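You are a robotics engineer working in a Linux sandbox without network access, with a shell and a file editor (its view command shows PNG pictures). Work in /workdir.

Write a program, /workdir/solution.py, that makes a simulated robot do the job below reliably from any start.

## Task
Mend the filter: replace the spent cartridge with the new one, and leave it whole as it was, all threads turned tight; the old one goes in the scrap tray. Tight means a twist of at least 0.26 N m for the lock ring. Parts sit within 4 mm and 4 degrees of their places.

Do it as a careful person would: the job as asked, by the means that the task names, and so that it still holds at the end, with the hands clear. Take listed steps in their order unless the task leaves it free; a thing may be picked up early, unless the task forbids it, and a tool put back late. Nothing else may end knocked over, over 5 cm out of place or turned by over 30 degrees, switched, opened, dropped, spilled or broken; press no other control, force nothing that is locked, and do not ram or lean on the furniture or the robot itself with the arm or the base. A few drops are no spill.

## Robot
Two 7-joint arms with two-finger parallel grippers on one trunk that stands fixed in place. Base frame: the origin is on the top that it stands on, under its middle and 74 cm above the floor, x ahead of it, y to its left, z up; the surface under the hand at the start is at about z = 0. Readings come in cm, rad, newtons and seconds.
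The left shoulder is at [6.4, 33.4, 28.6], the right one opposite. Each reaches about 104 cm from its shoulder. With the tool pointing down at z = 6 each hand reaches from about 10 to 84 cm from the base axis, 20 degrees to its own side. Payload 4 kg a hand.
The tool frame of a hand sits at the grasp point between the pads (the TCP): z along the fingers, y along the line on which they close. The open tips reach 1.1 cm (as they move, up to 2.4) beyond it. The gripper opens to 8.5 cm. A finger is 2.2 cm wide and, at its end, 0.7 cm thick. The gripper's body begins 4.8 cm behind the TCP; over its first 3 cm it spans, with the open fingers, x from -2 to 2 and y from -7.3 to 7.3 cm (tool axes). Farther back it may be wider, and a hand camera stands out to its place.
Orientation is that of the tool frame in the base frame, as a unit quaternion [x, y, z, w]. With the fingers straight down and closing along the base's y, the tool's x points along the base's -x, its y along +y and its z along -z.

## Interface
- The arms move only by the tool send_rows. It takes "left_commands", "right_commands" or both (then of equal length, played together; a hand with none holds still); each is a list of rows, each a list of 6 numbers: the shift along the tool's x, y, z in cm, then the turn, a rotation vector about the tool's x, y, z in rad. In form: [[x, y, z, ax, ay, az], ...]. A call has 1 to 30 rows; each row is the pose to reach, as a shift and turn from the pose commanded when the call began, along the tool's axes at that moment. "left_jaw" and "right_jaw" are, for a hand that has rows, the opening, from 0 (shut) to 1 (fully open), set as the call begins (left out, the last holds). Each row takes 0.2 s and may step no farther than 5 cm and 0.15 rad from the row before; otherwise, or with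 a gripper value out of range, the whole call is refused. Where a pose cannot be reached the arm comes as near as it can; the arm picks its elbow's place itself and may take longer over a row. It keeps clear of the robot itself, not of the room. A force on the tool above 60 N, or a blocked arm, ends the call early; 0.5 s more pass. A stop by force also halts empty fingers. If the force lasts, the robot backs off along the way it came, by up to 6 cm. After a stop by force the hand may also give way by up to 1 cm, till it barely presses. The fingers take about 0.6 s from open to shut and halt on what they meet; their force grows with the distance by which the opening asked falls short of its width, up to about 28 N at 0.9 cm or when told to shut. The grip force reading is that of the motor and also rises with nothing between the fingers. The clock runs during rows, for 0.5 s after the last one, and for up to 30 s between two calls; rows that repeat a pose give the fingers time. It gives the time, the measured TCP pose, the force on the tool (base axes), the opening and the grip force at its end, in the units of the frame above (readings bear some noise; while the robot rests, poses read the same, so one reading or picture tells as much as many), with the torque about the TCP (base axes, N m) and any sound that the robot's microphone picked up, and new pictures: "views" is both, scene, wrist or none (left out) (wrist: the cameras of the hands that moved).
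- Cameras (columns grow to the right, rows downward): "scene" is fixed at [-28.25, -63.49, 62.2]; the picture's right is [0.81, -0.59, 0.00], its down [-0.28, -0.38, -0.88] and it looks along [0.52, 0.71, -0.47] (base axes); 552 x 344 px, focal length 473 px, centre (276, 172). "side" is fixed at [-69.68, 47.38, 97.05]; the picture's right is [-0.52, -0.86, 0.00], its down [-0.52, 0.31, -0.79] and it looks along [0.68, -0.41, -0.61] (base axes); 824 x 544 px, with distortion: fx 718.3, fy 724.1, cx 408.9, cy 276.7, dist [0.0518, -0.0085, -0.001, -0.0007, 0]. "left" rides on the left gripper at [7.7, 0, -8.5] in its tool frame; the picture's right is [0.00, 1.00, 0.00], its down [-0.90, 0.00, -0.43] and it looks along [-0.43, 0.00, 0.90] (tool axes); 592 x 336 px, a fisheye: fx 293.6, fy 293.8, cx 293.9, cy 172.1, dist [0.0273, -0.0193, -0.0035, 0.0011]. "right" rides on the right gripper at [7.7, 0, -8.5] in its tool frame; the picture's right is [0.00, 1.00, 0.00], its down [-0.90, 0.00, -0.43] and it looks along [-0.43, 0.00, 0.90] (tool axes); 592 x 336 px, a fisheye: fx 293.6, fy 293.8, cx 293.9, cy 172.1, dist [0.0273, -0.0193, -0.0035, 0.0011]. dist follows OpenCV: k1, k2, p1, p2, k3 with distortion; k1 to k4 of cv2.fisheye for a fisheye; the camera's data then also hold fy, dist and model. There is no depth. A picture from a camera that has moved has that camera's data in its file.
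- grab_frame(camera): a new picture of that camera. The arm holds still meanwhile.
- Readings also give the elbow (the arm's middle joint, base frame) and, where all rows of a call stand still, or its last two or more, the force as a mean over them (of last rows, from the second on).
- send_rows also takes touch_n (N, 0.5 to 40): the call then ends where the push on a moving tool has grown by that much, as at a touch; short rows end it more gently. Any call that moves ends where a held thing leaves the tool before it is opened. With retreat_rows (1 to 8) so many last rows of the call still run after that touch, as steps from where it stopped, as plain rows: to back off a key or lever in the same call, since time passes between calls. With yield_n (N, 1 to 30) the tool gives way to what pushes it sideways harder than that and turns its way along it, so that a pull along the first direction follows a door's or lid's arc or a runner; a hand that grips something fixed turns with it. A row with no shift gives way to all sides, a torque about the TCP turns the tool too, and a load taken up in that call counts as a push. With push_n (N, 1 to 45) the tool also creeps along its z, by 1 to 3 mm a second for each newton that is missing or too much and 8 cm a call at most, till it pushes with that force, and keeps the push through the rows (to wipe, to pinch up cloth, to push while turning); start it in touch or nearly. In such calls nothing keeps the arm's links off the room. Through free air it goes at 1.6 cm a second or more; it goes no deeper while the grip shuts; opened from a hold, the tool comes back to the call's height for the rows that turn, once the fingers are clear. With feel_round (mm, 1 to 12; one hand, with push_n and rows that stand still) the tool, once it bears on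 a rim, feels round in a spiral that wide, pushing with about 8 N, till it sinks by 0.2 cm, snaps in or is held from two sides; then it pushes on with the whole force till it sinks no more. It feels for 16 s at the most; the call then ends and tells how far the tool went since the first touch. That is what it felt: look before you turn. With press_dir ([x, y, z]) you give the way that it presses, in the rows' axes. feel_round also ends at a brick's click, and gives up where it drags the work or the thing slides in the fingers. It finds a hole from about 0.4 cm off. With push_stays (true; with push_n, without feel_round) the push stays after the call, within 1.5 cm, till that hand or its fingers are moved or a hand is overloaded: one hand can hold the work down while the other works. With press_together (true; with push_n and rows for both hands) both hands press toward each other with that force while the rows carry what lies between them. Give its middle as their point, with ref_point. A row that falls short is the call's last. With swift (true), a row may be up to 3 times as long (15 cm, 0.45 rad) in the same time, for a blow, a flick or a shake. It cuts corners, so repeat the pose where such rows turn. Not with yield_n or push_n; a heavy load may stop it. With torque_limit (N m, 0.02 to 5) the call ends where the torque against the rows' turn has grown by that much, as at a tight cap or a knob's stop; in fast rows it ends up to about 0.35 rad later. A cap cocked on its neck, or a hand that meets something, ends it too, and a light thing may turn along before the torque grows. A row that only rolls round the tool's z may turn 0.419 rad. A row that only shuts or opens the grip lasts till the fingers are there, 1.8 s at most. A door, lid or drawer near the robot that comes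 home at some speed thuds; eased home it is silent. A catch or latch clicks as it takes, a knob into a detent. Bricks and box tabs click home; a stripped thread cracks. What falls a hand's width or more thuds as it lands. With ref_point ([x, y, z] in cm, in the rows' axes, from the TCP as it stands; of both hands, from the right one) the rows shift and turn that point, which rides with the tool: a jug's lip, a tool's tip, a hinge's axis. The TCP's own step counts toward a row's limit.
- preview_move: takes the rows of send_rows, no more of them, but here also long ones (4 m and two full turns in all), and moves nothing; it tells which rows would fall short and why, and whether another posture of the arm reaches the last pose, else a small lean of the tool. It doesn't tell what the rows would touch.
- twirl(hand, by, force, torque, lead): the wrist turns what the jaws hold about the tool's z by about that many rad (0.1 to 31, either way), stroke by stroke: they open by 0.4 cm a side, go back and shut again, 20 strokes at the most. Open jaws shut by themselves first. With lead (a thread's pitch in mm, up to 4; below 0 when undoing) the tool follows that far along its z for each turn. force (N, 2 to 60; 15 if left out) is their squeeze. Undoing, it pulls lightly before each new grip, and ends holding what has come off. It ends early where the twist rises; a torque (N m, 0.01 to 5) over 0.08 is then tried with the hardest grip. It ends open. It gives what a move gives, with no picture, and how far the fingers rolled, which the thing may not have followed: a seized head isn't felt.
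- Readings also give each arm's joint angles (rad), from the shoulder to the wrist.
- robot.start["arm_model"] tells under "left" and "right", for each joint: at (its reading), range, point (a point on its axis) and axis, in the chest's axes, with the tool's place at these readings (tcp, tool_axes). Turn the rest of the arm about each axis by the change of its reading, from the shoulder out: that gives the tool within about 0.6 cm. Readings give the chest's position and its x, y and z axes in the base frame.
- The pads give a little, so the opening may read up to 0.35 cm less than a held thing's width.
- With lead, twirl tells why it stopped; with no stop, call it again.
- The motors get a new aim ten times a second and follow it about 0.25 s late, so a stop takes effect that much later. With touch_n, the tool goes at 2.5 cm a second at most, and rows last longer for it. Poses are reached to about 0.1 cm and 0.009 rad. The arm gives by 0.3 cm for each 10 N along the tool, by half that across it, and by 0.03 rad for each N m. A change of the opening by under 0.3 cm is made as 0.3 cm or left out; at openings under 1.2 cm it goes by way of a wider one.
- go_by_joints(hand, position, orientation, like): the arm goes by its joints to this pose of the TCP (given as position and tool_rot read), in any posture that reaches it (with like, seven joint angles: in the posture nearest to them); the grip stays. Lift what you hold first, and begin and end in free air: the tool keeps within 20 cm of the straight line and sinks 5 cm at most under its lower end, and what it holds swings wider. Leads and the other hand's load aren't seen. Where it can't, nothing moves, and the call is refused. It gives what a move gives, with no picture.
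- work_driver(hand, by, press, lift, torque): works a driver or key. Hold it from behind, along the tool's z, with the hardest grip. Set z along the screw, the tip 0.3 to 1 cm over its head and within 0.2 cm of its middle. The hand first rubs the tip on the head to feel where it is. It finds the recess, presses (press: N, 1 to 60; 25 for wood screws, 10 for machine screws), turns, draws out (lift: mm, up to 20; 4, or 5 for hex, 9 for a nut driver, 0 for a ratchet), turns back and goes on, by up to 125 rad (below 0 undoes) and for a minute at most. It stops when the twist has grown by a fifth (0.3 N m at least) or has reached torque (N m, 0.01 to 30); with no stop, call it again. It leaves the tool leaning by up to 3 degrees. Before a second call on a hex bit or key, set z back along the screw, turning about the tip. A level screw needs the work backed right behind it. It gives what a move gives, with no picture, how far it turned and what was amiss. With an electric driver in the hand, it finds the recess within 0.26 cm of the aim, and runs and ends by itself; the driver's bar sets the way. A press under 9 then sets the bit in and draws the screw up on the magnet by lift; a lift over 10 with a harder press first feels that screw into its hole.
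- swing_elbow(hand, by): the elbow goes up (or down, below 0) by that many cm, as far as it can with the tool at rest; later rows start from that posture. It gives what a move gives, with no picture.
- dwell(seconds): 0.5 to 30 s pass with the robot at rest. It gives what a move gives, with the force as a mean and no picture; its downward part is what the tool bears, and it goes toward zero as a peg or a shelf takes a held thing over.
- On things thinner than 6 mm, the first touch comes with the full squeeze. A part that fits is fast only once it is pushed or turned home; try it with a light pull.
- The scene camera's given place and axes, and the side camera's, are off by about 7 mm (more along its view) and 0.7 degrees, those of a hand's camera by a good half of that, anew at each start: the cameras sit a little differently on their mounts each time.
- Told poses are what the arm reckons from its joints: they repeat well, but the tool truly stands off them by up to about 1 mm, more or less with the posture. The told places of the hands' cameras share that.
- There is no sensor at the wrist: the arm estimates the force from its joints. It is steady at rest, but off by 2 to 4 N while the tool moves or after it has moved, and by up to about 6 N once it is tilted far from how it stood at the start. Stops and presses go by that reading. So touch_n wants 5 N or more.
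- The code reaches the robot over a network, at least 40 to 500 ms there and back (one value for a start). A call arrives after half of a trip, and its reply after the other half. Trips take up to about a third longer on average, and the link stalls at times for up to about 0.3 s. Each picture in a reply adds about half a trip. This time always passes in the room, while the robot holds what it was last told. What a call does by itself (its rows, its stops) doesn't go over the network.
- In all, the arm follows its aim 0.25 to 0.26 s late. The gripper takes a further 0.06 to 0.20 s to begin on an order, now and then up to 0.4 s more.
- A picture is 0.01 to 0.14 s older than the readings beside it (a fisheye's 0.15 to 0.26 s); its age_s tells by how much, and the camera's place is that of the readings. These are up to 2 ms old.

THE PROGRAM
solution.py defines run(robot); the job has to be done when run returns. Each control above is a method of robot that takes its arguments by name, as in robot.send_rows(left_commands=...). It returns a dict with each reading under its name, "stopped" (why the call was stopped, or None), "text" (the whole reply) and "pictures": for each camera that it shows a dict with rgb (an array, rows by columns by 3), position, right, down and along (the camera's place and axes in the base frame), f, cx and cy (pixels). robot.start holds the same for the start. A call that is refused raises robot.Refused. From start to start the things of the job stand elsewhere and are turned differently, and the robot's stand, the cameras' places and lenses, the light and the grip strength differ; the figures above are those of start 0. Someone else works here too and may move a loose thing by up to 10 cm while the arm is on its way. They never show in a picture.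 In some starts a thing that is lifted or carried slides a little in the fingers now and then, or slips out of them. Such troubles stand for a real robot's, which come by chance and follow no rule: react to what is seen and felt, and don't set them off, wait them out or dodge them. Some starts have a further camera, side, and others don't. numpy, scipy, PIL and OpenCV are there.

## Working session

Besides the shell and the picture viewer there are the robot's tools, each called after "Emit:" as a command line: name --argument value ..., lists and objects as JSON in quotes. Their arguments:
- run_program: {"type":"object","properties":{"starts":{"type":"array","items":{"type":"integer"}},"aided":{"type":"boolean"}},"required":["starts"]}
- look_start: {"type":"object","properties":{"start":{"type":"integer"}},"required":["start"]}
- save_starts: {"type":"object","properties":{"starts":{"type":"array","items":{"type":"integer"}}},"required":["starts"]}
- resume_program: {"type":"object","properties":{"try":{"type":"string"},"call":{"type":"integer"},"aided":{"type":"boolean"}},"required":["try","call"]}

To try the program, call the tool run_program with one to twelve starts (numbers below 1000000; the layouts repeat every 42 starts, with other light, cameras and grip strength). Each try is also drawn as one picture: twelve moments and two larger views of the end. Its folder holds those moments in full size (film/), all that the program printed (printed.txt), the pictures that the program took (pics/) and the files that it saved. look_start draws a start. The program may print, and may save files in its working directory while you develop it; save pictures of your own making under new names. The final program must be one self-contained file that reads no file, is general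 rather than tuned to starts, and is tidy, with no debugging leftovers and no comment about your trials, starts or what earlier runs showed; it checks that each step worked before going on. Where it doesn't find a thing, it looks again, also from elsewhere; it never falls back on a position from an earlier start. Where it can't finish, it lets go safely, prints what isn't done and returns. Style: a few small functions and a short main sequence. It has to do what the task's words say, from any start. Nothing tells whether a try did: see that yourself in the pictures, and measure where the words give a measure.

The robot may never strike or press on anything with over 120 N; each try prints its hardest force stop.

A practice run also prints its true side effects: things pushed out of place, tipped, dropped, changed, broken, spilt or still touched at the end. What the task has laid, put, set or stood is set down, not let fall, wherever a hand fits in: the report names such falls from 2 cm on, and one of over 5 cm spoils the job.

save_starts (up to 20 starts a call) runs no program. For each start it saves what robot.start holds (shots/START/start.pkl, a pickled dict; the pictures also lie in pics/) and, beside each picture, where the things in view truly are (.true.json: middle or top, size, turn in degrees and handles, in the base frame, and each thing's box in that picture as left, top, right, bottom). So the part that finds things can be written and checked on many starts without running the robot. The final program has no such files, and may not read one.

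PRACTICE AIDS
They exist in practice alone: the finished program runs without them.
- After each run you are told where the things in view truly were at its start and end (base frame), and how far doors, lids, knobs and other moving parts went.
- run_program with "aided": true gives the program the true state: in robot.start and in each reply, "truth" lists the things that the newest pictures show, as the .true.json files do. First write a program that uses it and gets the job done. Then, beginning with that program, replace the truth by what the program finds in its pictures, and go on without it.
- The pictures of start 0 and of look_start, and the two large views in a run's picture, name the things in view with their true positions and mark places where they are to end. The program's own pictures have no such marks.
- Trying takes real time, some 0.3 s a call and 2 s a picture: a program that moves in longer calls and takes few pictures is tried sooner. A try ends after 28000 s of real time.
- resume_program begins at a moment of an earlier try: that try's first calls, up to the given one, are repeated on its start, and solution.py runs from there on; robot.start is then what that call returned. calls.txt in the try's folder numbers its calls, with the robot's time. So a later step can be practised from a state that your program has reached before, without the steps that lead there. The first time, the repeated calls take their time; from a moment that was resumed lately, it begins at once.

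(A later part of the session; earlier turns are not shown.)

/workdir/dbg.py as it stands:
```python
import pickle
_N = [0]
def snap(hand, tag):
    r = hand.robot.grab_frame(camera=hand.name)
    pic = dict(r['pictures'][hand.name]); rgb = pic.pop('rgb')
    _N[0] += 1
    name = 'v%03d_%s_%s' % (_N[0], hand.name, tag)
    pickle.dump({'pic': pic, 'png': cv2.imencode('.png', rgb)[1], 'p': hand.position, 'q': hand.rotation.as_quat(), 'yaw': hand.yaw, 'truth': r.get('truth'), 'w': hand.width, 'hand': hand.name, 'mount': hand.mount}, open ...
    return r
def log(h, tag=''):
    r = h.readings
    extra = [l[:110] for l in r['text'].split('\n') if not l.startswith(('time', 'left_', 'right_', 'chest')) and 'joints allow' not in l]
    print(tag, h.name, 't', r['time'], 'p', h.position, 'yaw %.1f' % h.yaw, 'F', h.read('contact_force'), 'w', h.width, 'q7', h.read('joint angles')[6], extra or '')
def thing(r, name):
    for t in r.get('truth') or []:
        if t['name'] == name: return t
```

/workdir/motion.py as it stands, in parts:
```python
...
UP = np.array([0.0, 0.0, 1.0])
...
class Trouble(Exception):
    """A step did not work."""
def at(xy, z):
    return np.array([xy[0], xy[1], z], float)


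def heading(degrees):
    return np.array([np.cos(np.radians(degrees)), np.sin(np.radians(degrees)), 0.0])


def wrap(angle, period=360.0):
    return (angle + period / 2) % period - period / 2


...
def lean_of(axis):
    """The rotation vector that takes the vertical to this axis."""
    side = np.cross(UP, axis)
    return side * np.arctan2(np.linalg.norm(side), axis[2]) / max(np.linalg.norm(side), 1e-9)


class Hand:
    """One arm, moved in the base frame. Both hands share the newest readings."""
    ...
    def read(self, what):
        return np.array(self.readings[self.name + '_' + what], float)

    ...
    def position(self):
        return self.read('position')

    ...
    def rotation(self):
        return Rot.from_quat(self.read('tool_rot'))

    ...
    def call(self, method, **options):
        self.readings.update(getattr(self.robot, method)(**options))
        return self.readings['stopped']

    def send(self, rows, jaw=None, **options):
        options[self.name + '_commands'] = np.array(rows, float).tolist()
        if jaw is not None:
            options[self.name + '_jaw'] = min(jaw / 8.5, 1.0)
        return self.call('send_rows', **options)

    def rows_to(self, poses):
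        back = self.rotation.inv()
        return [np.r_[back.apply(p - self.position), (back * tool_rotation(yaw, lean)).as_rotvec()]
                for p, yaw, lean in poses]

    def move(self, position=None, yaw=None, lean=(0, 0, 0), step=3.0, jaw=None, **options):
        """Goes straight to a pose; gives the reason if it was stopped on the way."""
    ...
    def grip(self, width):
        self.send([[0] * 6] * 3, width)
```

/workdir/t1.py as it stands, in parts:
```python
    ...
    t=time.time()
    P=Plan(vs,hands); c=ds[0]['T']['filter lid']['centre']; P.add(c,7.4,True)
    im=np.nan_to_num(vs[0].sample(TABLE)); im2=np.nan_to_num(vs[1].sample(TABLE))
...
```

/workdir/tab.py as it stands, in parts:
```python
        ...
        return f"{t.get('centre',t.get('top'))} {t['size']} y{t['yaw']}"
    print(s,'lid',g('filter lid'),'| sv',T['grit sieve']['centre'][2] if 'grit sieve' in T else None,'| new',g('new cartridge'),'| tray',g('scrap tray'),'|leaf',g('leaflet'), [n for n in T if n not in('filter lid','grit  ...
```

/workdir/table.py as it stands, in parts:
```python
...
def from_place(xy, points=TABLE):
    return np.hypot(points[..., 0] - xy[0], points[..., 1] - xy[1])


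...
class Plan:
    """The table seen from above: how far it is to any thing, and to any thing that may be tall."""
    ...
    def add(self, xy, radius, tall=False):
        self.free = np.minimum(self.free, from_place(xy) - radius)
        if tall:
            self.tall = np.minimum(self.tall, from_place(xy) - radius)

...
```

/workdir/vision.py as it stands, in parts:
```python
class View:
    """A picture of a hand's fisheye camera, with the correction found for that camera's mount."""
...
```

View /workdir/v/a.png

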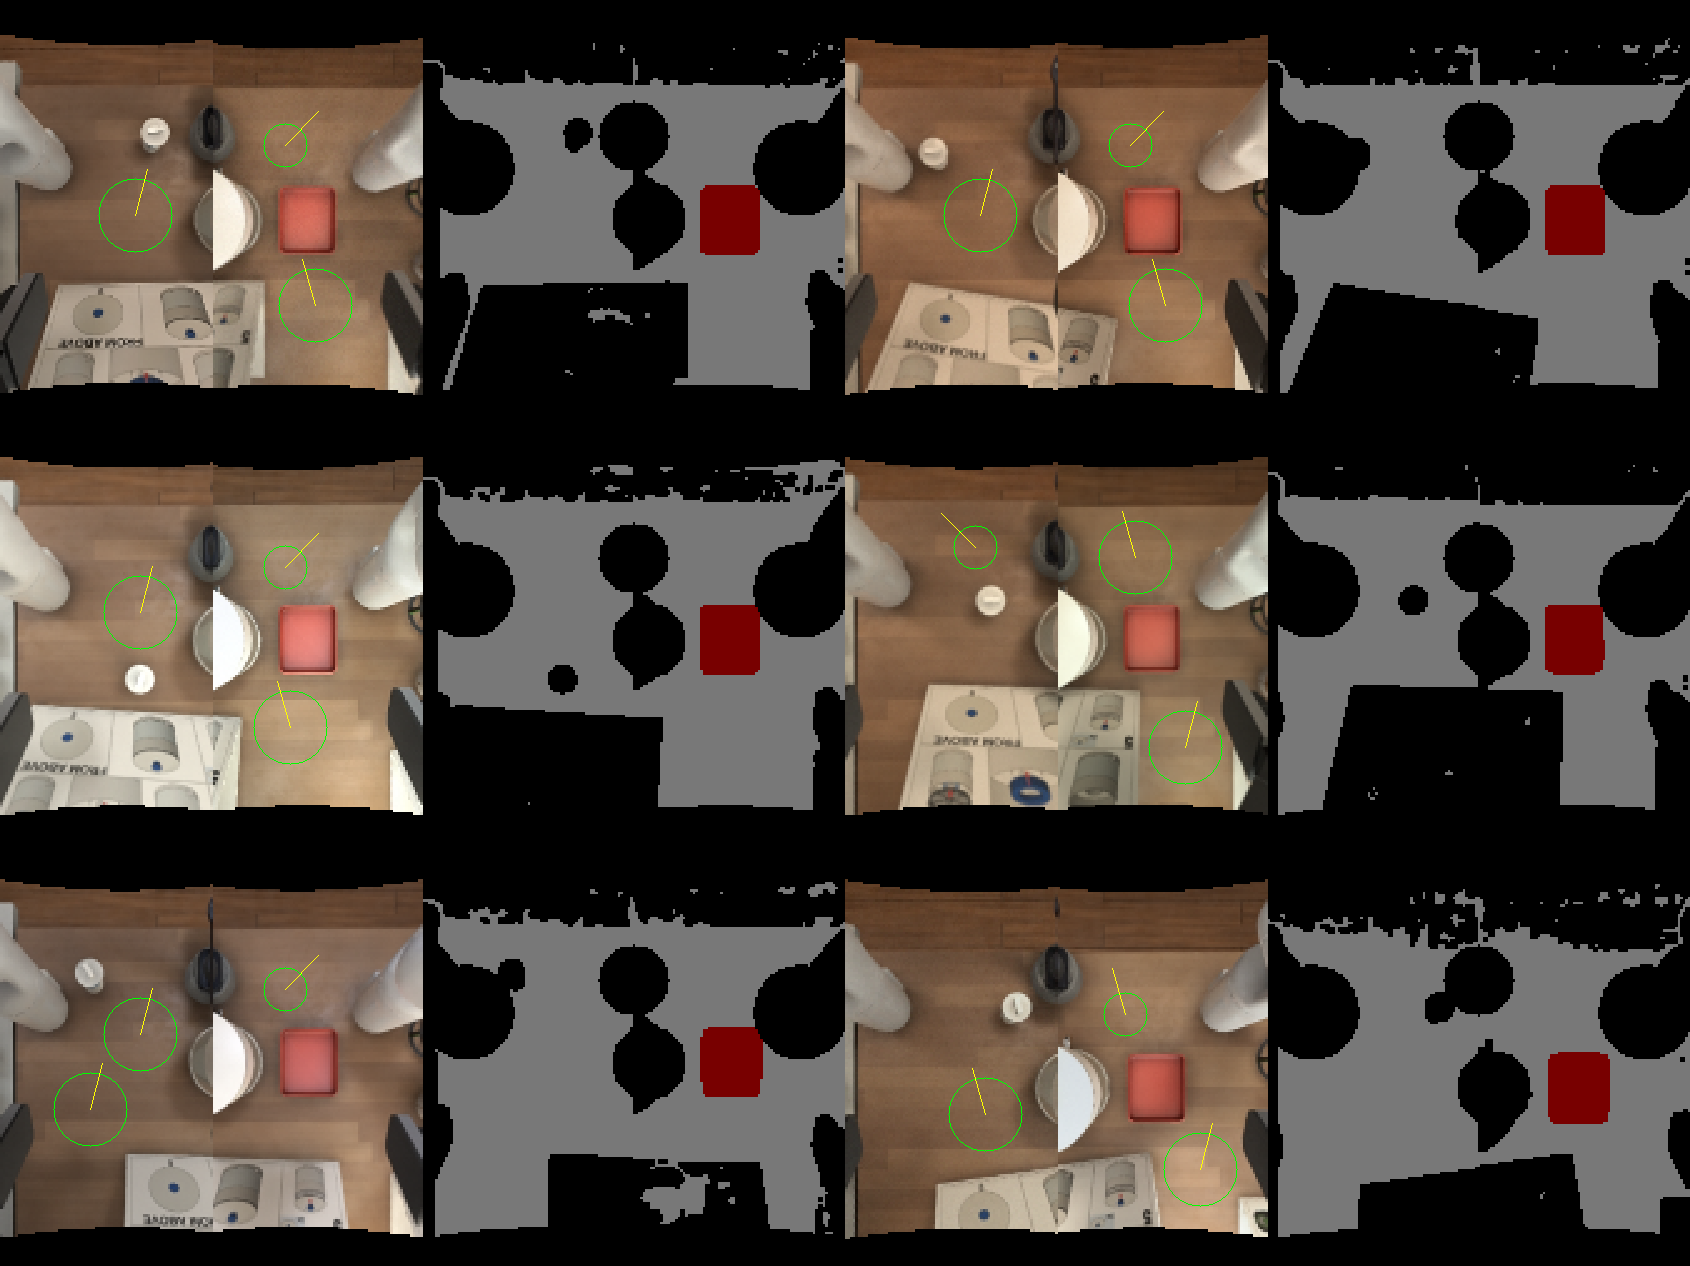

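```bash
cd /workdir && cat > a1.py <<'EOF'
from collections import namedtuple
Part = namedtuple('Part', 'name radius seat edge wall grip width opening half')
LID = Part('filter lid', 7.42, 16.9, 1.0, 0, 4.3, 2.95, 5, 2.0)
SIEVE = Part('grit sieve', 7.4, 15.6, 2.0, 0.3, 3.1, 1.76, 3.5, 1.0)
RING = Part('lock ring', 2.95, 12.4, 1.8, 1.8, 2.2, 5.9, 7.5, 0.9)
SPENT = Part('spent cartridge', 2.45, 6.7, 7.0, 0.3, 9.7, 1.0, 3, 4.3)
NEW = SPENT._replace(name='new cartridge')
TRAVEL = 30
SEEN = {}
def look(h, tag):
    r = snap(h, tag)
    for t in r['truth']:
        n = t['name']
        if n in ('filter lid', 'grit sieve', 'lock ring', 'spent cartridge', 'new cartridge', 'water filter', 'scrap tray'):
            SEEN[n] = t
    return r
def body():
    t = SEEN['water filter']
    return at(t['centre'], 0) + heading(t['yaw'] + 90) * 1.5
def go(h, *a, **k):
    s = h.move(*a, **k)
    if s: log(h, 'STOP'); raise Trouble(s)
def park(h):
    go(h, at(h.position, max(h.position[2], TRAVEL))); go(h, at([38, h.side * 42], 44), h.side * 60)
def take(S, h):
    if S['cur'] not in (None, h): park(S['cur'])
    S['cur'] = h
def reachable(h, xy, z, yaw):
    y0 = h.yaw
    poses = [(h.position + (at(xy, TRAVEL) - h.position) * f, y0 + (yaw - y0) * f, (0, 0, 0)) for f in (0.25, 0.5, 0.75, 1)] + [(at(xy, z), yaw, (0, 0, 0))]
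    t = h.robot.preview_move(**{h.name + '_commands': np.array(h.rows_to(poses)).tolist()})['text']
    if t != 'every row is in reach': print('  preview', h.name, np.round(xy[:2], 1), yaw, t[:150].replace('\n', ' '))
    return t == 'every row is in reach'
def rel(h, part, tag):
    t = SEEN[part.name]
    d = h.rotation.inv().apply(np.array(t['centre']) - h.position); d[2] -= part.grip - part.half
    if np.abs(d).max() > 0.17 or t['tilt'] > 0: print('  held', tag, part.name, d.round(2), 'tilt', t['tilt'], 'w', h.width)
def over(h, part, xy, yaw, jaw):
    go(h, at(xy, TRAVEL + 1), yaw, jaw=8.5); look(h, 'far_' + part.name[:3])
    for k in range(4):
        c = np.array(SEEN[part.name]['centre'])
        if np.linalg.norm(c[:2] - xy[:2]) > 0.6: print('  MOVED', part.name, np.round(xy[:2], 1), c, 't', h.readings['time'], 'k', k)
        elif k: break
        xy = c
        go(h, at(c, h.position[2]), jaw=8.5); go(h, at(c, c[2] - part.half + part.grip + 7)); look(h, 'near_' + part.name[:3])
    return c
def grasp(h, part, xy, yaw, width=None):
    width = width or part.width
    c = over(h, part, xy, yaw, 8.5)
    go(h, at(c, c[2] - part.half + part.grip + 3.2), jaw=width + (part.opening - part.width)); look(h, 'low_' + part.name[:3])
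    c2 = np.array(SEEN[part.name]['centre'])
    if np.linalg.norm(c2 - c) > 0.3: print('  MOVED late', part.name, c, c2); go(h, at(h.position, TRAVEL)); return grasp(h, part, c2, yaw, width)
    go(h, at(c, c[2] - part.half + part.grip), step=0.5, touch_n=8)
    h.grip(0)
    if abs(h.width - width) > 0.3: log(h, 'WIDTH ' + part.name); raise Trouble('width')
    look(h, 'grip_' + part.name[:3]); rel(h, part, 'grip')
def lift(h, part):
    s = h.move(h.position + UP * 3, step=0.8) or h.move(at(h.position, TRAVEL))
    look(h, 'lift_' + part.name[:3]); rel(h, part, 'lift')
    if s: log(h, 'LIFT'); raise Trouble(s)
def carry(h, part, xy, yaw):
    s = h.move(at(xy, TRAVEL), yaw)
    look(h, 'carry_' + part.name[:3]); rel(h, part, 'carry')
    if s: log(h, 'CARRY'); raise Trouble(s)
def lower(h, part, xy, z):
    d = np.array(SEEN[part.name]['centre']) - h.position
    goal = at(xy, z + part.half) - d
    s = h.move(at(goal, TRAVEL)) or h.move(goal + UP * (9 if part.half > 4 and z > 3 else 3))
    look(h, 'down_' + part.name[:3]); rel(h, part, 'down')
    if s: log(h, 'LOWER'); raise Trouble(s)
    d = np.array(SEEN[part.name]['centre']) - h.position
    goal = at(xy, z + part.half) - d
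    h.move(goal + UP * (9 if part.half > 4 and z > 3 else 3))
    s = h.move(goal - UP * 0.8, step=0.4, touch_n=7)
    look(h, 'set_' + part.name[:3]); rel(h, part, 'set')
    dz = h.position[2] - goal[2]
    if not s or abs(dz) > 0.15: print('  touch', part.name, 'dz %.2f' % dz, (s or '')[:60])
def release(h, part, width=None):
    h.grip((width or part.width) + part.opening - part.width)
    go(h, h.position + UP * 7); go(h, jaw=8.5); look(h, 'left_' + part.name[:3]); go(h, at(h.position, max(TRAVEL, h.position[2])))
    t = SEEN[part.name]
    if t['centre'][2] > 8: print(' put', part.name, (np.array(t['centre']) - body()).round(2), 'yaw', t['yaw'], 'tilt', t['tilt'])
def in_range(h, yaw, period=360):
    return h.side * (wrap(h.side * yaw + 55 - period / 2, period) - 55 + period / 2)
def remove(S, part):
    for sc, m, p, h, yaw in S['plan'].spots(max(part.radius, 4.5), S['hands'], body())[:40]:
        if reachable(h, p, part.grip, yaw): break
    S['plan'].add(p, part.radius)
    print(part.name, '->', p[:2], h.name, yaw, 'margin %.1f' % m)
    take(S, h)
    grasp(h, part, body(), yaw)
    if part is RING:
        S['ring0'] = SEEN['lock ring']['yaw'] - SEEN['water filter']['yaw']
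        s = h.call('twirl', hand=h.name, by=-20, force=30, lead=-3)
        if 'come off' not in (s or ''): log(h, 'UNDO'); raise Trouble('undo')
        h.grip(0)
    lift(h, part); carry(h, part, p, yaw); lower(h, part, p, 0); release(h, part)
    return p, h, yaw
def restore(S, part, spot):
    p, h, yaw = spot
    take(S, h)
    go(h, at(body(), TRAVEL), yaw, jaw=8.5); look(h, 'body_' + part.name[:3])
    grasp(h, part, p, yaw); lift(h, part); carry(h, part, body(), yaw)
    lower(h, part, body(), part.seat + (0.75 if part is RING else 0))
    if part is RING:
        s = h.call('twirl', hand=h.name, by=20, force=30, lead=3, torque=0.15)
        print('  twirl', (s or '')[:70], '%.2f' % h.position[2])
    release(h, part)
def twist(h, n):
    o = []
    for k in range(n):
        h.call('dwell', seconds=0.5); o.append(h.read('torque')[2])
    return np.mean(o), np.std(o)
def angles(S):
    return 'past %.0f body %.0f cart %.0f' % (-wrap(SEEN['lock ring']['yaw'] - SEEN['water filter']['yaw'] - S['ring0']), SEEN['water filter']['yaw'], SEEN['new cartridge']['yaw'])
def tighten(S):
    R, L = S['hands']
    take(S, R)
    c = over(R, RING, body(), 60, 8.5); print('  before', angles(S), c)
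    go(R, at(c, 18), jaw=7.5); go(R, at(c, 14.6), step=0.5, touch_n=8); R.grip(0)
    base = twist(R, 2)[0]
    out = heading(50); lean = lean_of(UP * np.cos(0.44) + out * np.sin(0.44))
    tip = at(c, 17.2) + out * 7.2 + Rot.from_rotvec(lean).apply(UP) * 2.4
    go(L, tip + out * 12 + UP * 14, -40, lean, jaw=0); go(L, tip + out * 1.5 + UP * 4, -40, lean); go(L, tip + UP * 1.5, -40, lean)
    s = L.move(tip - UP * 1.5, -40, lean, step=0.3, touch_n=6)
    if not s: raise Trouble('no rim')
    L.send([[0] * 6] * 8, push_n=35, push_stays=True, press_dir=L.rotation.inv().apply(-UP).tolist())
    print('  press dz %.2f' % (L.position[2] - tip[2]), L.read('contact_force'), 'base %.2f' % base)
    y0 = R.yaw
    for k in range(7):
        R.send([[0, 0, 0, 0, 0, 0.02 * (i + 1)] for i in range(3)])
        m, sd = twist(R, 6); look(R, 'turn')
        print('   %.1f tw %.2f sd %.2f' % (y0 - R.yaw, m - base, sd), angles(S))
        if m - base > 0.45: break
    R.grip(7.5)
    go(L, L.position + UP * 3 + out, -40, lean); go(L, tip + out * 12 + UP * 14, -40, lean); park(L)
    release(R, RING); print('  after', angles(S), body().round(2))
def run(robot):
    rd = dict(robot.start)
    R, L = Hand(robot, 'right', rd), Hand(robot, 'left', rd)
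    S = {'cur': None, 'hands': (R, L)}
    for h in (L, R):
        go(h, at(h.position, 44)); park(h)
    views = []
    for h in (R, L):
        take(S, h)
        go(h, [20, h.side * 17, 42], 0, (0, 0.44, 0), jaw=8.5)
        views.append(View(look(h, 'survey')['pictures'][h.name]))
        for z, yaw in ((36, 10), (25, 10), (25, 100), (25, 190), (36, 190)):
            go(h, at(body(), z), h.side * yaw); look(h, 'cal')
    S['plan'] = P = Plan(views, (R, L)); P.add(body(), 7.4, True)
    first = {k: np.array(v['centre']) for k, v in SEEN.items()}
    try:
        spots = [remove(S, part) for part in (LID, SIEVE, RING)]
        take(S, R)
        grasp(R, SPENT, body(), -90); lift(R, SPENT)
        carry(R, SPENT, SEEN['scrap tray']['centre'], -30); lower(R, SPENT, SEEN['scrap tray']['centre'], 0.4); release(R, SPENT)
        take(S, L); go(L, at(body(), TRAVEL), 90, jaw=8.5); look(L, 'body_new')
        t = SEEN['new cartridge']; c = np.array(t['centre'])
        opts = [(min(P.room(c[None], y)[0], 99), y, k % 2) for k in range(4) for y in [in_range(L, t['yaw'] + 90 * k)] if y < 268]
        def room(y):
            pts = [c + heading(y) * x + heading(y + 90) * yy for x, yy in [(0, 6.8), (0, -6.8), (-9.5, 0), (5.5, 0)]]
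            return min(min(from_place(body(), p) - 7.4, from_place(R.shoulder, p) - 9.5, from_place((-3, 0), p) - 5) for p in pts)
        opts = sorted([(min(room(y), 2.5) - e, y, e) for _, y, e in opts], reverse=True)
        for m, y, e in opts:
            if reachable(L, c, 9.7, y): break
        print('new', c, t['yaw'], 'yaw', y, 'end', e, 'room %.1f' % (m + e))
        w = 3.0 if e else 1.0
        grasp(L, NEW, c, y, w); lift(L, NEW)
        carry(L, NEW, body(), 0 if e else 90); lower(L, NEW, body(), NEW.seat); release(L, NEW, w)
        restore(S, RING, spots[2]); tighten(S)
        restore(S, SIEVE, spots[1]); restore(S, LID, spots[0])
        print('DONE t', rd['time'])
    except Trouble as e:
        print('TROUBLE', e)
        h = S['cur']; h.call('dwell', seconds=1.5); look(h, 'trouble')
        print({k[:5]: (v['centre'], v['tilt']) for k, v in SEEN.items()})
        return
    park(S['cur'])
EOF
cat motion.py vision.py table.py dbg.py a1.py > solution.py
```

```text
(no output)
```

Emit:
run_program --starts '[0,7]' --aided true

```text
start 0: the program ran to its end; ended at 552 s after 271 calls; force stops 0; side effects: none; picture: runs/016_start0/film.png
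truly, at the start (base frame, cm): new cartridge middle [6.6, -9.7, 4.3], turned 129.0 degrees; grit sieve middle [16.5, 3.0, 16.6], turned -90.0 degrees; filter lid middle [16.5, 3.0, 18.9], turned -90.0 degrees; spent cartridge middle [16.5, 3.0, 11.0], turned -90.0 degrees; scrap top [16.5, 19.5, 0.4], turned -90.0 degrees; leaflet middle [41.3, -8.5, 13.3], turned -78.0 degrees; water filter middle [15.0, 3.0, 8.6], turned -90.0 degrees; scrap tray middle [16.5, 19.5, 1.3], turned -90.0 degrees; strainer basket middle [25.0, 44.5, 3.7], turned -90.0 degrees
truly, at the end (base frame, cm): new cartridge middle [16.5, 3.0, 11.0], turned 88.0 degrees; grit sieve middle [34.0, 23.1, 1.0], turned -90.0 degrees; filter lid middle [22.0, -14.0, 2.0], turned -87.0 degrees; lock ring middle [16.5, 3.1, 13.3], turned -108.0 degrees; spent cartridge middle [16.6, 19.6, 4.7], turned -30.0 degrees; scrap top [16.5, 19.5, 0.4], turned -90.0 degrees; water filter middle [15.0, 3.1, 8.6], turned -91.0 degrees; scrap tray middle [16.5, 19.5, 1.3], turned -90.0 degrees; leaflet middle [41.3, -8.5, 13.3], turned -78.0 degrees; strainer basket middle [25.0, 44.5, 3.7], turned -90.0 degrees; wiper frame middle [11.0, 44.5, 3.0], turned -90.0 degrees
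  preview left [ 22. -14.] -15 left hand would fall short: row 4, 5 (row 4: the arm would meet the robot's body; short by 0.4 cm and 0.401 rad; another posture of the arm reaches th
filter lid -> [ 22. -14.] left 15 margin 3.0
  held lift filter lid [-0.02  0.03  0.21] tilt 0 w 2.95
  held carry filter lid [-0.04  0.03  0.17] tilt 0 w 2.95
  held set filter lid [-0.02  0.04  0.19] tilt 0 w 2.95
  preview right [34. 23.] 15 right hand would fall short: row 3, 4, 5 (row 3: joint 1 at its end (1 is at the shoulder); short by 9.9 cm and 0.192 rad; no clear posture reaches th
  preview right [34. 23.] -15 right hand would fall short: row 3, 4, 5 (row 3: joint 1 at its end (1 is at the shoulder); short by 9.9 cm and 0.122 rad; another posture of the arm 
grit sieve -> [34. 23.] left -15 margin 3.4
lock ring -> [ 2. 15.] right -45 margin 3.0
  held down lock ring [-0.08 -0.01  0.05] tilt 1 w 5.95
new [ 6.6 -9.7  4.3] 129.0 yaw 129.0 end 0 room 2.2
  held carry new cartridge [-0.03 -0.05  0.36] tilt 0 w 1.0
  held down new cartridge [-0.08 -0.01  0.38] tilt 0 w 1.0
  held set new cartridge [-0.03  0.05  0.42] tilt 0 w 1.0
 put new cartridge [ 0.  -0.1 11. ] yaw 90.0 tilt 0
  touch lock ring dz -0.32 stopped in row 11 (right hand): the force on the tool change
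  twirl the twist at the wrist rose to the torque asked for 14.64
 put lock ring [ 0.   0.  13.3] yaw -96.0 tilt 0
  before past 6 body -90 cart 90 [16.5  3.  13.3]
  press dz 0.07 [-1.4  7.  34.8] base 0.01
   3.3 tw 0.27 sd 0.03 past 9 body -90 cart 90
   6.7 tw -0.18 sd 0.23 past 12 body -90 cart 90
   9.9 tw 0.11 sd 0.24 past 14 body -90 cart 90
   13.0 tw 0.44 sd 0.08 past 15 body -91 cart 89
   16.5 tw 0.53 sd 0.26 past 17 body -91 cart 88
STOP left t 549.3 p [22.44 10.07 21.2 ] yaw -39.8 F [0.  0.3 0.8] w 0.0 q7 2.337 
TROUBLE out of reach
{'new c': ([16.5, 3.0, 11.0], 0), 'grit ': ([34.0, 23.1, 1.0], 0), 'filte': ([22.0, -14.0, 2.0], 0), 'spent': ([16.6, 19.6, 4.7], 0), 'water': ([15.0, 3.1, 8.6], 0), 'scrap': ([16.5, 19.5, 1.3], 0), 'lock ': ([16.5, 3.1, 13.3], 0)}

start 7: the program ran to its end; ended at 104 s after 79 calls; force stops 0; side effects: none; picture: runs/016_start7/film.png
truly, at the start (base frame, cm): new cartridge middle [4.4, -23.2, 4.3], turned -86.0 degrees; grit sieve middle [16.5, 3.0, 16.6], turned -90.0 degrees; filter lid middle [16.5, 3.0, 18.9], turned -90.0 degrees; scrap top [16.5, 19.5, 0.4], turned -90.0 degrees; leaflet middle [41.8, -9.8, 13.3], turned -100.0 degrees; water filter middle [15.0, 3.0, 8.6], turned -90.0 degrees; scrap tray middle [16.5, 19.5, 1.3], turned -90.0 degrees
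truly, at the end (base frame, cm): new cartridge middle [4.4, -23.2, 4.3], turned -86.0 degrees; grit sieve middle [16.5, 2.9, 16.6], turned -90.0 degrees; filter lid middle [16.0, -15.0, 2.0], turned -88.0 degrees; scrap top [16.5, 19.5, 0.4], turned -90.0 degrees; water filter middle [15.0, 3.0, 8.6], turned -90.0 degrees; scrap tray middle [16.5, 19.5, 1.3], turned -90.0 degrees; leaflet middle [41.8, -9.8, 13.3], turned -100.0 degrees; juice bottle middle [31.5, -46.5, 6.4], turned -90.0 degrees; juice bottle middle [31.5, -55.0, 6.4], turned -90.0 degrees; juice bottle middle [23.5, -46.5, 6.4], turned -90.0 degrees; juice bottle middle [23.5, -55.0, 6.4], turned -90.0 degrees; juice bottle middle [15.5, -46.5, 6.4], turned -90.0 degrees
  preview left [ 16. -15.] -15 left hand would fall short: row 4, 5 (row 4: the arm would meet the robot's body; short by 0.5 cm and 0.559 rad; another posture of the arm reaches th
  preview left [ 17. -15.] -15 left hand would fall short: row 4, 5 (row 4: the arm would meet the robot's body; short by 0.5 cm and 0.541 rad; another posture of the arm reaches th
filter lid -> [ 16. -15.] left 15 margin 3.1
  preview right [34. 22.] 15 right hand would fall short: row 3, 4, 5 (row 3: joint 1 at its end (1 is at the shoulder); short by 9.1 cm and 0.175 rad; no clear posture reaches th
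  preview right [34. 22.] -15 right hand would fall short: row 3, 4, 5 (row 3: joint 1 at its end (1 is at the shoulder); short by 9.1 cm and 0.122 rad; no clear posture reaches th
grit sieve -> [34. 22.] left -15 margin 3.1
  held lift grit sieve [-0.   -0.07  3.  ] tilt 0 w 0.0
LIFT left t 101.3 p [16.54  2.98 21.7 ] yaw -15.1 F [ 1.2 -0.1 -1.7] w 0.0 q7 2.072 ['stopped in row 6 (left hand): the held thing left the tool; the commanded pose is now the measured one']
TROUBLE stopped in row 6 (left hand): the held thing left the tool; the commanded pose is now the measured one
{'new c': ([4.4, -23.2, 4.3], 0), 'grit ': ([16.5, 2.9, 16.6], 0), 'filte': ([16.0, -15.0, 2.0], 0), 'water': ([15.0, 3.0, 8.6], 0), 'scrap': ([16.5, 19.5, 1.3], 0), 'spent': ([16.5, 3.0, 11.0], 0)}
```

```bash
cd /workdir && python3 - <<'EOF'
s=open('a1.py').read()
s=s.replace('''    poses = [(h.position + (at(xy, TRAVEL) - h.position) * f, y0 + (yaw - y0) * f, (0, 0, 0)) for f in (0.25, 0.5, 0.75, 1)] + [(at(xy, z), yaw, (0, 0, 0))]
''','''    poses = [(h.position + (at(body(), TRAVEL) - h.position) * f, y0 + (yaw - y0) * f, (0, 0, 0)) for f in (0.25, 0.5, 0.75, 1)] + [(at(xy, TRAVEL), yaw, (0, 0, 0)), (at(xy, z), yaw, (0, 0, 0))]
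''')
s=s.replace("t[:150].replace('\\n', ' '))","t[t.find('('):][:50])")
s=s.replace('''    if s: log(h, 'LIFT'); raise Trouble(s)
''','''    if s:
        t = SEEN[part.name]; print('  SLIP', part.name, 'tcp', h.position, s[:20], t['centre'], t['tilt'], t['yaw'])
        if 'left the tool' not in s: raise Trouble(s)
    return not s
def fetch(h, part, xy, yaw, width=None, undo=False):
    for k in range(3):
        grasp(h, part, xy, yaw, width)
        if undo:
            s = h.call('twirl', hand=h.name, by=-20, force=30, lead=-3)
            if 'come off' not in (s or ''): log(h, 'UNDO'); raise Trouble('undo')
            h.grip(0)
        if lift(h, part): return
        go(h, at(h.position, TRAVEL)); xy = np.array(SEEN[part.name]['centre'])
    raise Trouble('slips')
''')
s=s.replace('''    grasp(h, part, body(), yaw)
    if part is RING:
        S['ring0'] = SEEN['lock ring']['yaw'] - SEEN['water filter']['yaw']
        s = h.call('twirl', hand=h.name, by=-20, force=30, lead=-3)
        if 'come off' not in (s or ''): log(h, 'UNDO'); raise Trouble('undo')
        h.grip(0)
    lift(h, part); carry''','''    if part is RING: S['ring0'] = SEEN['lock ring']['yaw'] - SEEN['water filter']['yaw']
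    fetch(h, part, body(), yaw, undo=part is RING); carry''')
s=s.replace("grasp(h, part, p, yaw); lift(h, part);","fetch(h, part, p, yaw);")
s=s.replace("grasp(R, SPENT, body(), -90); lift(R, SPENT)","fetch(R, SPENT, body(), -90)")
s=s.replace("grasp(L, NEW, c, y, w); lift(L, NEW)","fetch(L, NEW, c, y, w)")
s=s.replace("go(L, L.position + UP * 3 + out, -40, lean);","L.move(L.position + UP * 4, -40, lean);")
s=s.replace("h.call('dwell', seconds=0.5);","h.call('dwell', seconds=0.5 + 0.037 * k);")
s=s.replace("if np.abs(d).max() > 0.17 or t['tilt'] > 0:","if np.abs(d).max() > 0.25 or t['tilt'] > 1:")
s=s.replace('''        print('   %.1f tw %.2f sd %.2f' % (y0 - R.yaw, m - base, sd), angles(S))
        if m - base > 0.45: break
''','''        print(' [%.1f %.2f %s]' % (y0 - R.yaw, m - base, angles(S).split()[1]), end='')
        if m - base > 0.5: break
''')
s=s.replace("    print('  press dz %.2f' % (L.position[2] - tip[2]), L.read('contact_force'), 'base %.2f' % base)\n","")
s=s.replace("; print('  before', angles(S), c)","")
s=s.replace('''        print('  twirl', (s or '')[:70], '%.2f' % h.position[2])
''','''        if 'rose' not in (s or ''): log(h, 'TWIRL')
''')
s=s.replace("(0.75 if part is RING else 0)","(0.45 if part is RING else 0)")
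open('a1.py','w').write(s)
EOF
cat motion.py vision.py table.py dbg.py a1.py > solution.py
```

```text
(no output)
```

Emit:
run_program --starts '[7,1,3,5,25,28]' --aided true

```text
start 7: the program ran to its end; ended at 288 s after 173 calls; force stops 0; side effects: none; picture: runs/017_start7/film.png
truly, at the start (base frame, cm): new cartridge middle [4.4, -23.2, 4.3], turned -86.0 degrees; grit sieve middle [16.5, 3.0, 16.6], turned -90.0 degrees; filter lid middle [16.5, 3.0, 18.9], turned -90.0 degrees; scrap top [16.5, 19.5, 0.4], turned -90.0 degrees; leaflet middle [41.8, -9.8, 13.3], turned -100.0 degrees; water filter middle [15.0, 3.0, 8.6], turned -90.0 degrees; scrap tray middle [16.5, 19.5, 1.3], turned -90.0 degrees
truly, at the end (base frame, cm): new cartridge middle [4.4, -23.2, 4.3], turned -86.0 degrees; grit sieve middle [34.0, 22.0, 1.0], turned -90.0 degrees; filter lid middle [15.9, -15.0, 2.0], turned -83.0 degrees; lock ring middle [2.1, 15.0, 0.9], turned 89.0 degrees; spent cartridge middle [16.5, 19.5, 4.7], turned -30.0 degrees; scrap top [16.5, 19.5, 0.4], turned -90.0 degrees; juice bottle middle [15.5, -46.5, 6.4], turned -90.0 degrees; water filter middle [15.0, 3.0, 8.6], turned -90.0 degrees; juice bottle middle [31.5, -46.5, 6.4], turned -90.0 degrees; juice bottle middle [23.5, -46.5, 6.4], turned -90.0 degrees; juice bottle middle [31.5, -55.0, 6.4], turned -90.0 degrees; juice bottle middle [15.5, -55.0, 6.4], turned -90.0 degrees; juice bottle middle [23.5, -55.0, 6.4], turned -90.0 degrees; leaflet middle [41.8, -9.8, 13.3], turned -100.0 degrees
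  preview left [ 16. -15.] -15 (row 5: the arm would meet the robot's body; short
  preview left [ 17. -15.] -15 (row 5: the arm would meet the robot's body; short
filter lid -> [ 16. -15.] left 15 margin 3.1
  held lift filter lid [ 0.07 -0.09  8.81] tilt 0 w 0.0
  SLIP filter lid tcp [16.48  3.   30.01] stopped in row 4 (le [16.5, 2.9, 18.9] 0 -83.0
  preview right [34. 22.] 15 (row 3: the arm would meet the other arm; short by
  preview right [34. 22.] -15 (row 3: the arm would meet the other arm; short by
grit sieve -> [34. 22.] left -15 margin 3.1
lock ring -> [ 2. 15.] right -45 margin 3.4
  preview left [  4.4 -23.2] 4.0 (row 5: the arm would meet the other arm; short by
  preview left [  4.4 -23.2] 184.0 (row 5: the arm would meet the other arm; short by
  preview left [  4.4 -23.2] 94.0 (row 5: the arm would meet the other arm; short by
new [  4.4 -23.2   4.3] -86.0 yaw 94.0 end 0 room -8.0
STOP left t 285.4 p [  4.77 -21.99  30.9 ] yaw 93.7 F [ 0.5 -0.6 -0.9] w 8.5 q7 -0.417 ['left hand out of reach, approached as far as the arm can: row 10 (row 10: the arm would meet the other arm; sh']
TROUBLE out of reach
{'new c': ([4.4, -23.2, 4.3], 0), 'grit ': ([34.0, 22.0, 1.0], 0), 'filte': ([15.9, -15.0, 2.0], 0), 'water': ([15.0, 3.0, 8.6], 0), 'scrap': ([16.5, 19.5, 1.3], 0), 'spent': ([16.5, 19.5, 4.7], 0), 'lock ': ([2.1, 15.0, 0.9], 0)}

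start 1: the program ran to its end; ended at 519 s after 296 calls; force stops 0; side effects: none; picture: runs/017_start1/film.png
truly, at the start (base frame, cm): new cartridge middle [5.4, -11.5, 4.3], turned -36.0 degrees; grit sieve middle [16.5, 3.0, 16.6], turned -90.0 degrees; filter lid middle [16.5, 3.0, 18.9], turned -90.0 degrees; scrap top [16.5, 19.5, 0.4], turned -90.0 degrees; leaflet middle [39.4, -12.1, 13.3], turned -83.0 degrees; water filter middle [15.0, 3.0, 8.6], turned -90.0 degrees; scrap tray middle [16.5, 19.5, 1.3], turned -90.0 degrees; strainer basket middle [25.0, 44.5, 3.7], turned -90.0 degrees
truly, at the end (base frame, cm): new cartridge middle [16.4, 3.0, 11.0], turned -94.0 degrees; grit sieve middle [34.0, 20.0, 1.0], turned -91.0 degrees; filter lid middle [17.0, -15.0, 2.0], turned -90.0 degrees; lock ring middle [16.4, 3.1, 13.3], turned -113.0 degrees; spent cartridge middle [16.4, 19.5, 4.7], turned -30.0 degrees; scrap top [16.5, 19.5, 0.4], turned -90.0 degrees; scrap tray middle [16.5, 19.5, 1.3], turned -90.0 degrees; water filter middle [15.0, 3.2, 8.6], turned -93.0 degrees; strainer basket middle [25.0, 44.5, 3.7], turned -90.0 degrees; leaflet middle [39.4, -12.1, 13.3], turned -83.0 degrees; pusher middle [28.0, 56.0, 4.5], turned -90.0 degrees; juice bottle middle [31.5, -46.5, 6.4], turned -90.0 degrees; leaflet middle [47.9, 57.0, 13.3], turned -90.0 degrees; juice bottle middle [31.5, -55.0, 6.4], turned -90.0 degrees; juice bottle middle [23.5, -46.5, 6.4], turned -90.0 degrees; juice bottle middle [23.5, -55.0, 6.4], turned -90.0 degrees
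filter lid -> [ 17. -15.] left 15 margin 3.2
  preview right [34. 20.] 15 (row 3: the arm would meet the other arm; short by
  preview right [34. 20.] -15 (row 2: the arm would meet the other arm; short by
grit sieve -> [34. 20.] left -15 margin 3.1
lock ring -> [ 2. 15.] right -45 margin 3.4
new [  5.4 -11.5   4.3] -36.0 yaw 144.0 end 0 room 2.5
 put new cartridge [ 0.  -0.1 11. ] yaw -90.0 tilt 0
 put lock ring [ 0.    0.03 13.3 ] yaw -98.0 tilt 0
 [3.2 0.03 10] [6.5 0.12 12] [10.0 0.25 15] [13.2 0.35 17] [16.5 0.47 19] [19.8 0.54 20] put lock ring [-0.1  -0.02 13.3 ] yaw -113.0 tilt 0
  after past 20 body -93 cart -94 [16.5   3.12  0.  ]
STOP left t 516.4 p [34.01 19.78  9.17] yaw -14.9 F [0.3 1.2 0.3] w 3.48 q7 3.065 ['left hand out of reach, approached as far as the arm can: row 1 (row 1: joint 3, 7 at its end (1 is at the sho']
TROUBLE out of reach
{'new c': ([16.4, 3.0, 11.0], 0), 'grit ': ([34.0, 20.0, 1.0], 0), 'filte': ([17.0, -15.0, 2.0], 0), 'water': ([15.0, 3.2, 8.6], 0), 'scrap': ([16.5, 19.5, 1.3], 0), 'spent': ([16.4, 19.5, 4.7], 0), 'lock ': ([16.4, 3.1, 13.3], 0)}

start 3: the program ran to its end; ended at 512 s after 312 calls; force stops 0; side effects: none; picture: runs/017_start3/film.png
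truly, at the start (base frame, cm): new cartridge middle [17.2, -18.8, 4.3], turned -69.0 degrees; grit sieve middle [21.5, 3.0, 16.6], turned -90.0 degrees; filter lid middle [21.5, 3.0, 18.9], turned -90.0 degrees; scrap top [21.5, 19.5, 0.4], turned -90.0 degrees; leaflet middle [47.1, -11.8, 13.3], turned -73.0 degrees; water filter middle [20.0, 3.0, 8.6], turned -90.0 degrees; scrap tray middle [21.5, 19.5, 1.3], turned -90.0 degrees; strainer basket middle [30.0, 44.5, 3.7], turned -90.0 degrees
truly, at the end (base frame, cm): new cartridge middle [21.4, 3.1, 11.0], turned -93.0 degrees; grit sieve middle [21.5, 3.1, 16.6], turned -90.0 degrees; filter lid middle [39.0, 20.0, 2.0], turned -90.0 degrees; spent cartridge middle [21.4, 19.5, 4.7], turned -30.0 degrees; scrap top [21.5, 19.5, 0.4], turned -90.0 degrees; water filter middle [20.0, 3.1, 8.6], turned -92.0 degrees; scrap tray middle [21.5, 19.5, 1.3], turned -90.0 degrees; strainer basket middle [30.0, 44.5, 3.7], turned -90.0 degrees; juice bottle middle [36.5, -46.5, 6.4], turned -90.0 degrees; leaflet middle [47.1, -11.8, 13.3], turned -73.0 degrees; juice bottle middle [28.5, -46.5, 6.4], turned -90.0 degrees; juice bottle middle [36.5, -55.0, 6.4], turned -90.0 degrees; juice bottle middle [28.5, -55.0, 6.4], turned -90.0 degrees; juice bottle middle [20.5, -46.5, 6.4], turned -90.0 degrees; wiper frame middle [16.0, 44.5, 3.0], turned -90.0 degrees; juice bottle middle [20.5, -55.0, 6.4], turned -90.0 degrees
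  preview right [39. 20.] 15 (row 4: the arm would meet the other arm; short by
  preview right [39. 20.] -15 (row 4: the arm would meet the other arm; short by
filter lid -> [39. 20.] left -15 margin 3.1
grit sieve -> [ 30. -24.] left 15 margin 3.2
  preview right [ 7. 14.] 15 (row 1: the arm would meet the other arm; short by
  preview right [ 6. 14.] 15 (row 1: the arm would meet the other arm; short by
lock ring -> [ 11. -11.] left 75 margin 3.2
  held lift lock ring [ 0.02 -0.05  0.06] tilt 2 w 6.0
  held down lock ring [ 0.02 -0.01  0.02] tilt 2 w 6.0
new [ 17.2 -18.8   4.3] -69.0 yaw 111.0 end 0 room 2.5
 put new cartridge [-0.1  0.  11. ] yaw -90.0 tilt 0
 put lock ring [ 0.    0.03 13.3 ] yaw 81.0 tilt 0
 [3.4 -0.02 -170] [6.7 0.21 -169] [9.7 0.39 -167] [13.4 0.47 -164] [16.6 0.76 -162] put lock ring [ 0.   -0.05 13.3 ] yaw 70.0 tilt 0
  after past -162 body -92 cart -93 [21.5   3.05  0.  ]
 put grit sieve [ 0.    0.05 16.6 ] yaw -90.0 tilt 0
STOP left t 509.6 p [37.76 18.84 30.98] yaw -15.1 F [-0.5 -1.3 -0.3] w 8.53 q7 3.065 ['left hand out of reach, approached as far as the arm can: row 9 (row 9: joint 3, 7 at its end (1 is at the sho']
TROUBLE out of reach
{'new c': ([21.4, 3.1, 11.0], 0), 'grit ': ([21.5, 3.1, 16.6], 0), 'filte': ([39.0, 20.0, 2.0], 0), 'water': ([20.0, 3.1, 8.6], 0), 'scrap': ([21.5, 19.5, 1.3], 0), 'spent': ([21.4, 19.5, 4.7], 0), 'lock ': ([21.5, 3.0, 13.3], 0)}

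start 5: the program ran to its end; ended at 574 s after 346 calls; force stops 0; side effects: none; picture: runs/017_start5/film.png
truly, at the start (base frame, cm): new cartridge middle [1.3, -12.5, 4.3], turned 99.0 degrees; grit sieve middle [16.5, 3.0, 16.6], turned -90.0 degrees; filter lid middle [16.5, 3.0, 18.9], turned -90.0 degrees; scrap top [16.5, 19.5, 0.4], turned -90.0 degrees; leaflet middle [38.6, -10.0, 13.3], turned -89.0 degrees; water filter middle [15.0, 3.0, 8.6], turned -90.0 degrees; scrap tray middle [16.5, 19.5, 1.3], turned -90.0 degrees; strainer basket middle [25.0, 44.5, 3.7], turned -90.0 degrees
truly, at the end (base frame, cm): new cartridge middle [16.6, 2.9, 11.0], turned 90.0 degrees; grit sieve middle [16.5, 3.0, 16.6], turned -90.0 degrees; filter lid middle [16.5, 3.0, 18.9], turned -90.0 degrees; spent cartridge middle [16.6, 19.6, 4.7], turned -30.0 degrees; scrap top [16.5, 19.5, 0.4], turned -90.0 degrees; juice bottle middle [31.5, -46.5, 6.4], turned -90.0 degrees; leaflet middle [47.9, 57.0, 13.3], turned -90.0 degrees; juice bottle middle [31.5, -55.0, 6.4], turned -90.0 degrees; juice bottle middle [23.5, -46.5, 6.4], turned -90.0 degrees; strainer basket middle [25.0, 44.5, 3.7], turned -90.0 degrees; juice bottle middle [23.5, -55.0, 6.4], turned -90.0 degrees; pusher middle [28.0, 56.0, 4.5], turned -90.0 degrees; juice bottle middle [15.5, -46.5, 6.4], turned -90.0 degrees
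  preview left [ 16. -15.] -15 (row 5: the arm would meet the robot's body; short
  preview left [ 17. -15.] -15 (row 5: the arm would meet the robot's body; short
filter lid -> [ 16. -15.] left 15 margin 3.2
  preview right [34. 21.] 15 (row 3: the arm would meet the other arm; short by
  preview right [34. 21.] -15 (row 3: the arm would meet the other arm; short by
grit sieve -> [34. 21.] left -15 margin 3.1
lock ring -> [ 2. 15.] right -45 margin 3.4
new [  1.3 -12.5   4.3] 99.0 yaw 99.0 end 0 room 2.5
 put new cartridge [ 0.1  0.  11. ] yaw 90.0 tilt 0
 put lock ring [ 0.    0.07 13.3 ] yaw -97.0 tilt 0
 [3.2 0.12 9] [6.8 0.33 12] [10.1 0.47 15] [13.2 0.39 17] [16.7 0.43 17] [20.4 0.51 18] put lock ring [ 0.   -0.03 13.3 ] yaw -107.0 tilt 0
  after past 18 body -89 cart 90 [16.5   3.03  0.  ]
 put grit sieve [ 0.   -0.03 16.6 ] yaw -90.0 tilt 0
 put filter lid [ 0.   -0.03 18.9 ] yaw -90.0 tilt 0
DONE t 568.9

start 25: the program crashed; ended at 158 s after 98 calls; force stops 0; side effects: none; picture: runs/017_start25/film.png
truly, at the start (base frame, cm): new cartridge middle [10.3, -13.4, 4.3], turned 87.0 degrees; grit sieve middle [16.5, 3.0, 16.6], turned -90.0 degrees; filter lid middle [16.5, 3.0, 18.9], turned -90.0 degrees; scrap top [16.5, 19.5, 0.4], turned -90.0 degrees; leaflet middle [35.8, -4.2, 13.3], turned -92.0 degrees; water filter middle [15.0, 3.0, 8.6], turned -90.0 degrees; scrap tray middle [16.5, 19.5, 1.3], turned -90.0 degrees
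truly, at the end (base frame, cm): new cartridge middle [10.3, -13.4, 4.3], turned 87.0 degrees; grit sieve middle [-0.1, 16.0, 1.0], turned -90.0 degrees; filter lid middle [39.0, 26.0, 2.0], turned -90.0 degrees; lock ring middle [16.5, 3.0, 13.3], turned -90.0 degrees; spent cartridge middle [16.5, 3.0, 11.0], turned -90.0 degrees; scrap top [16.5, 19.5, 0.4], turned -90.0 degrees; juice bottle middle [31.5, -46.5, 6.4], turned -90.0 degrees; leaflet middle [47.9, 57.0, 13.3], turned -90.0 degrees; juice bottle middle [31.5, -55.0, 6.4], turned -90.0 degrees; juice bottle middle [23.5, -46.5, 6.4], turned -90.0 degrees; strainer basket middle [25.0, 44.5, 3.7], turned -90.0 degrees; juice bottle middle [23.5, -55.0, 6.4], turned -90.0 degrees; pusher middle [28.0, 56.0, 4.5], turned -90.0 degrees; juice bottle middle [15.5, -46.5, 6.4], turned -90.0 degrees
filter lid -> [39. 26.] left -15 margin 2.1
grit sieve -> [ 0. 16.] right 15 margin 1.6
  preview left [ -2. -16.] 75 (row 5: the arm would meet the other arm; short by
  preview left [ -2. -15.] -45 (row 5: the arm would meet the other arm; short by
  preview left [ -2. -16.] -45 (row 5: the arm would meet the other arm; short by
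  preview left [ -2. -16.] 45 (row 5: the arm would meet the other arm; short by
  preview left [ -3. -17.] 75 (row 5: the arm would meet the other arm; short by
lock ring -> [ 18. -14.] left 45 margin 2.5
Traceback (most recent call last):
  File "solution.py", line 397, in run
    spots = [remove(S, part) for part in (LID, SIEVE, RING)]
             ~~~~~~^^^^^^^^^
  File "solution.py", line 340, in remove
    if part is RING: S['ring0'] = SEEN['lock ring']['yaw'] - SEEN['water filter']['yaw']
                                  ~~~~^^^^^^^^^^^^^
KeyError: 'lock ring'

start 28: the program ran to its end; ended at 279 s after 169 calls; force stops 0; side effects: none; picture: runs/017_start28/film.png
truly, at the start (base frame, cm): new cartridge middle [1.0, -23.2, 4.3], turned 32.0 degrees; grit sieve middle [16.5, 3.0, 16.6], turned -90.0 degrees; filter lid middle [16.5, 3.0, 18.9], turned -90.0 degrees; scrap top [16.5, 19.5, 0.4], turned -90.0 degrees; leaflet middle [45.2, 4.2, 13.3], turned -92.0 degrees; leaflet middle [47.8, 57.0, 13.3], turned -90.0 degrees; water filter middle [15.0, 3.0, 8.6], turned -90.0 degrees; strainer basket middle [25.0, 44.5, 3.7], turned -90.0 degrees
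truly, at the end (base frame, cm): new cartridge middle [1.0, -23.2, 4.3], turned 32.0 degrees; grit sieve middle [26.0, -24.0, 1.0], turned -90.0 degrees; filter lid middle [10.9, -14.0, 2.0], turned -89.0 degrees; lock ring middle [25.0, -9.0, 0.9], turned 101.0 degrees; spent cartridge middle [16.4, 19.6, 4.7], turned -30.0 degrees; scrap top [16.5, 19.5, 0.4], turned -90.0 degrees; juice bottle middle [15.5, -46.5, 6.4], turned -90.0 degrees; water filter middle [15.4, 3.3, 8.6], turned -97.0 degrees; juice bottle middle [23.5, -46.5, 6.4], turned -90.0 degrees; juice bottle middle [31.5, -46.5, 6.4], turned -90.0 degrees; juice bottle middle [31.5, -55.0, 6.4], turned -90.0 degrees; juice bottle middle [15.5, -55.0, 6.4], turned -90.0 degrees; juice bottle middle [23.5, -55.0, 6.4], turned -90.0 degrees
  preview left [ 11. -14.] -15 (row 5: the arm would meet the robot's body; short
  preview left [ 22. -14.] -15 (row 5: the arm would meet the robot's body; short
filter lid -> [ 11. -14.] left 15 margin 3.0
grit sieve -> [ 26. -24.] left -15 margin 3.2
  preview right [ 2. 15.] -45 (row 1: the arm would meet the other arm; short by
  preview right [ 1. 15.] -45 (row 1: the arm would meet the other arm; short by
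  preview right [ 0. 15.] -45 (row 1: the arm would meet the other arm; short by
  preview right [-1. 16.] 45 (row 1: the arm would meet the other arm; short by
  preview right [-1. 15.] -45 (row 1: the arm would meet the other arm; short by
  preview right [ 0. 16.] 45 (row 1: the arm would meet the other arm; short by
  preview right [ 1. 16.] 15 (row 1: the arm would meet the other arm; short by
  preview right [ 1. 16.] -165 (row 1: the arm would meet the other arm; short by
  preview right [-1. 17.] 45 (row 1: the arm would meet the other arm; short by
lock ring -> [25. -9.] left 75 margin 2.5
  preview left [  1.  -23.2] 212.0 (row 5: the arm would meet the other arm; short by
  preview left [  1.  -23.2] 32.0 (row 5: the arm would meet the other arm; short by
  preview left [  1.  -23.2] 122.0 (row 6: the arm would meet the other arm; short by
new [  1.  -23.2   4.3] 32.0 yaw 122.0 end 1 room -7.3
STOP left t 276.4 p [  1.38 -22.6   26.52] yaw 120.9 F [-0.6  0.8  0.8] w 8.52 q7 -0.665 ['left hand out of reach, approached as far as the arm can: row 2 (row 2: the arm would meet the other arm; shor']
TROUBLE out of reach
{'new c': ([1.0, -23.2, 4.3], 0), 'grit ': ([26.0, -24.0, 1.0], 0), 'filte': ([10.9, -14.0, 2.0], 0), 'water': ([15.4, 3.3, 8.6], 0), 'scrap': ([16.5, 19.5, 1.3], 0), 'spent': ([16.4, 19.6, 4.7], 0), 'lock ': ([25.0, -9.0, 0.9], 0)}
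```

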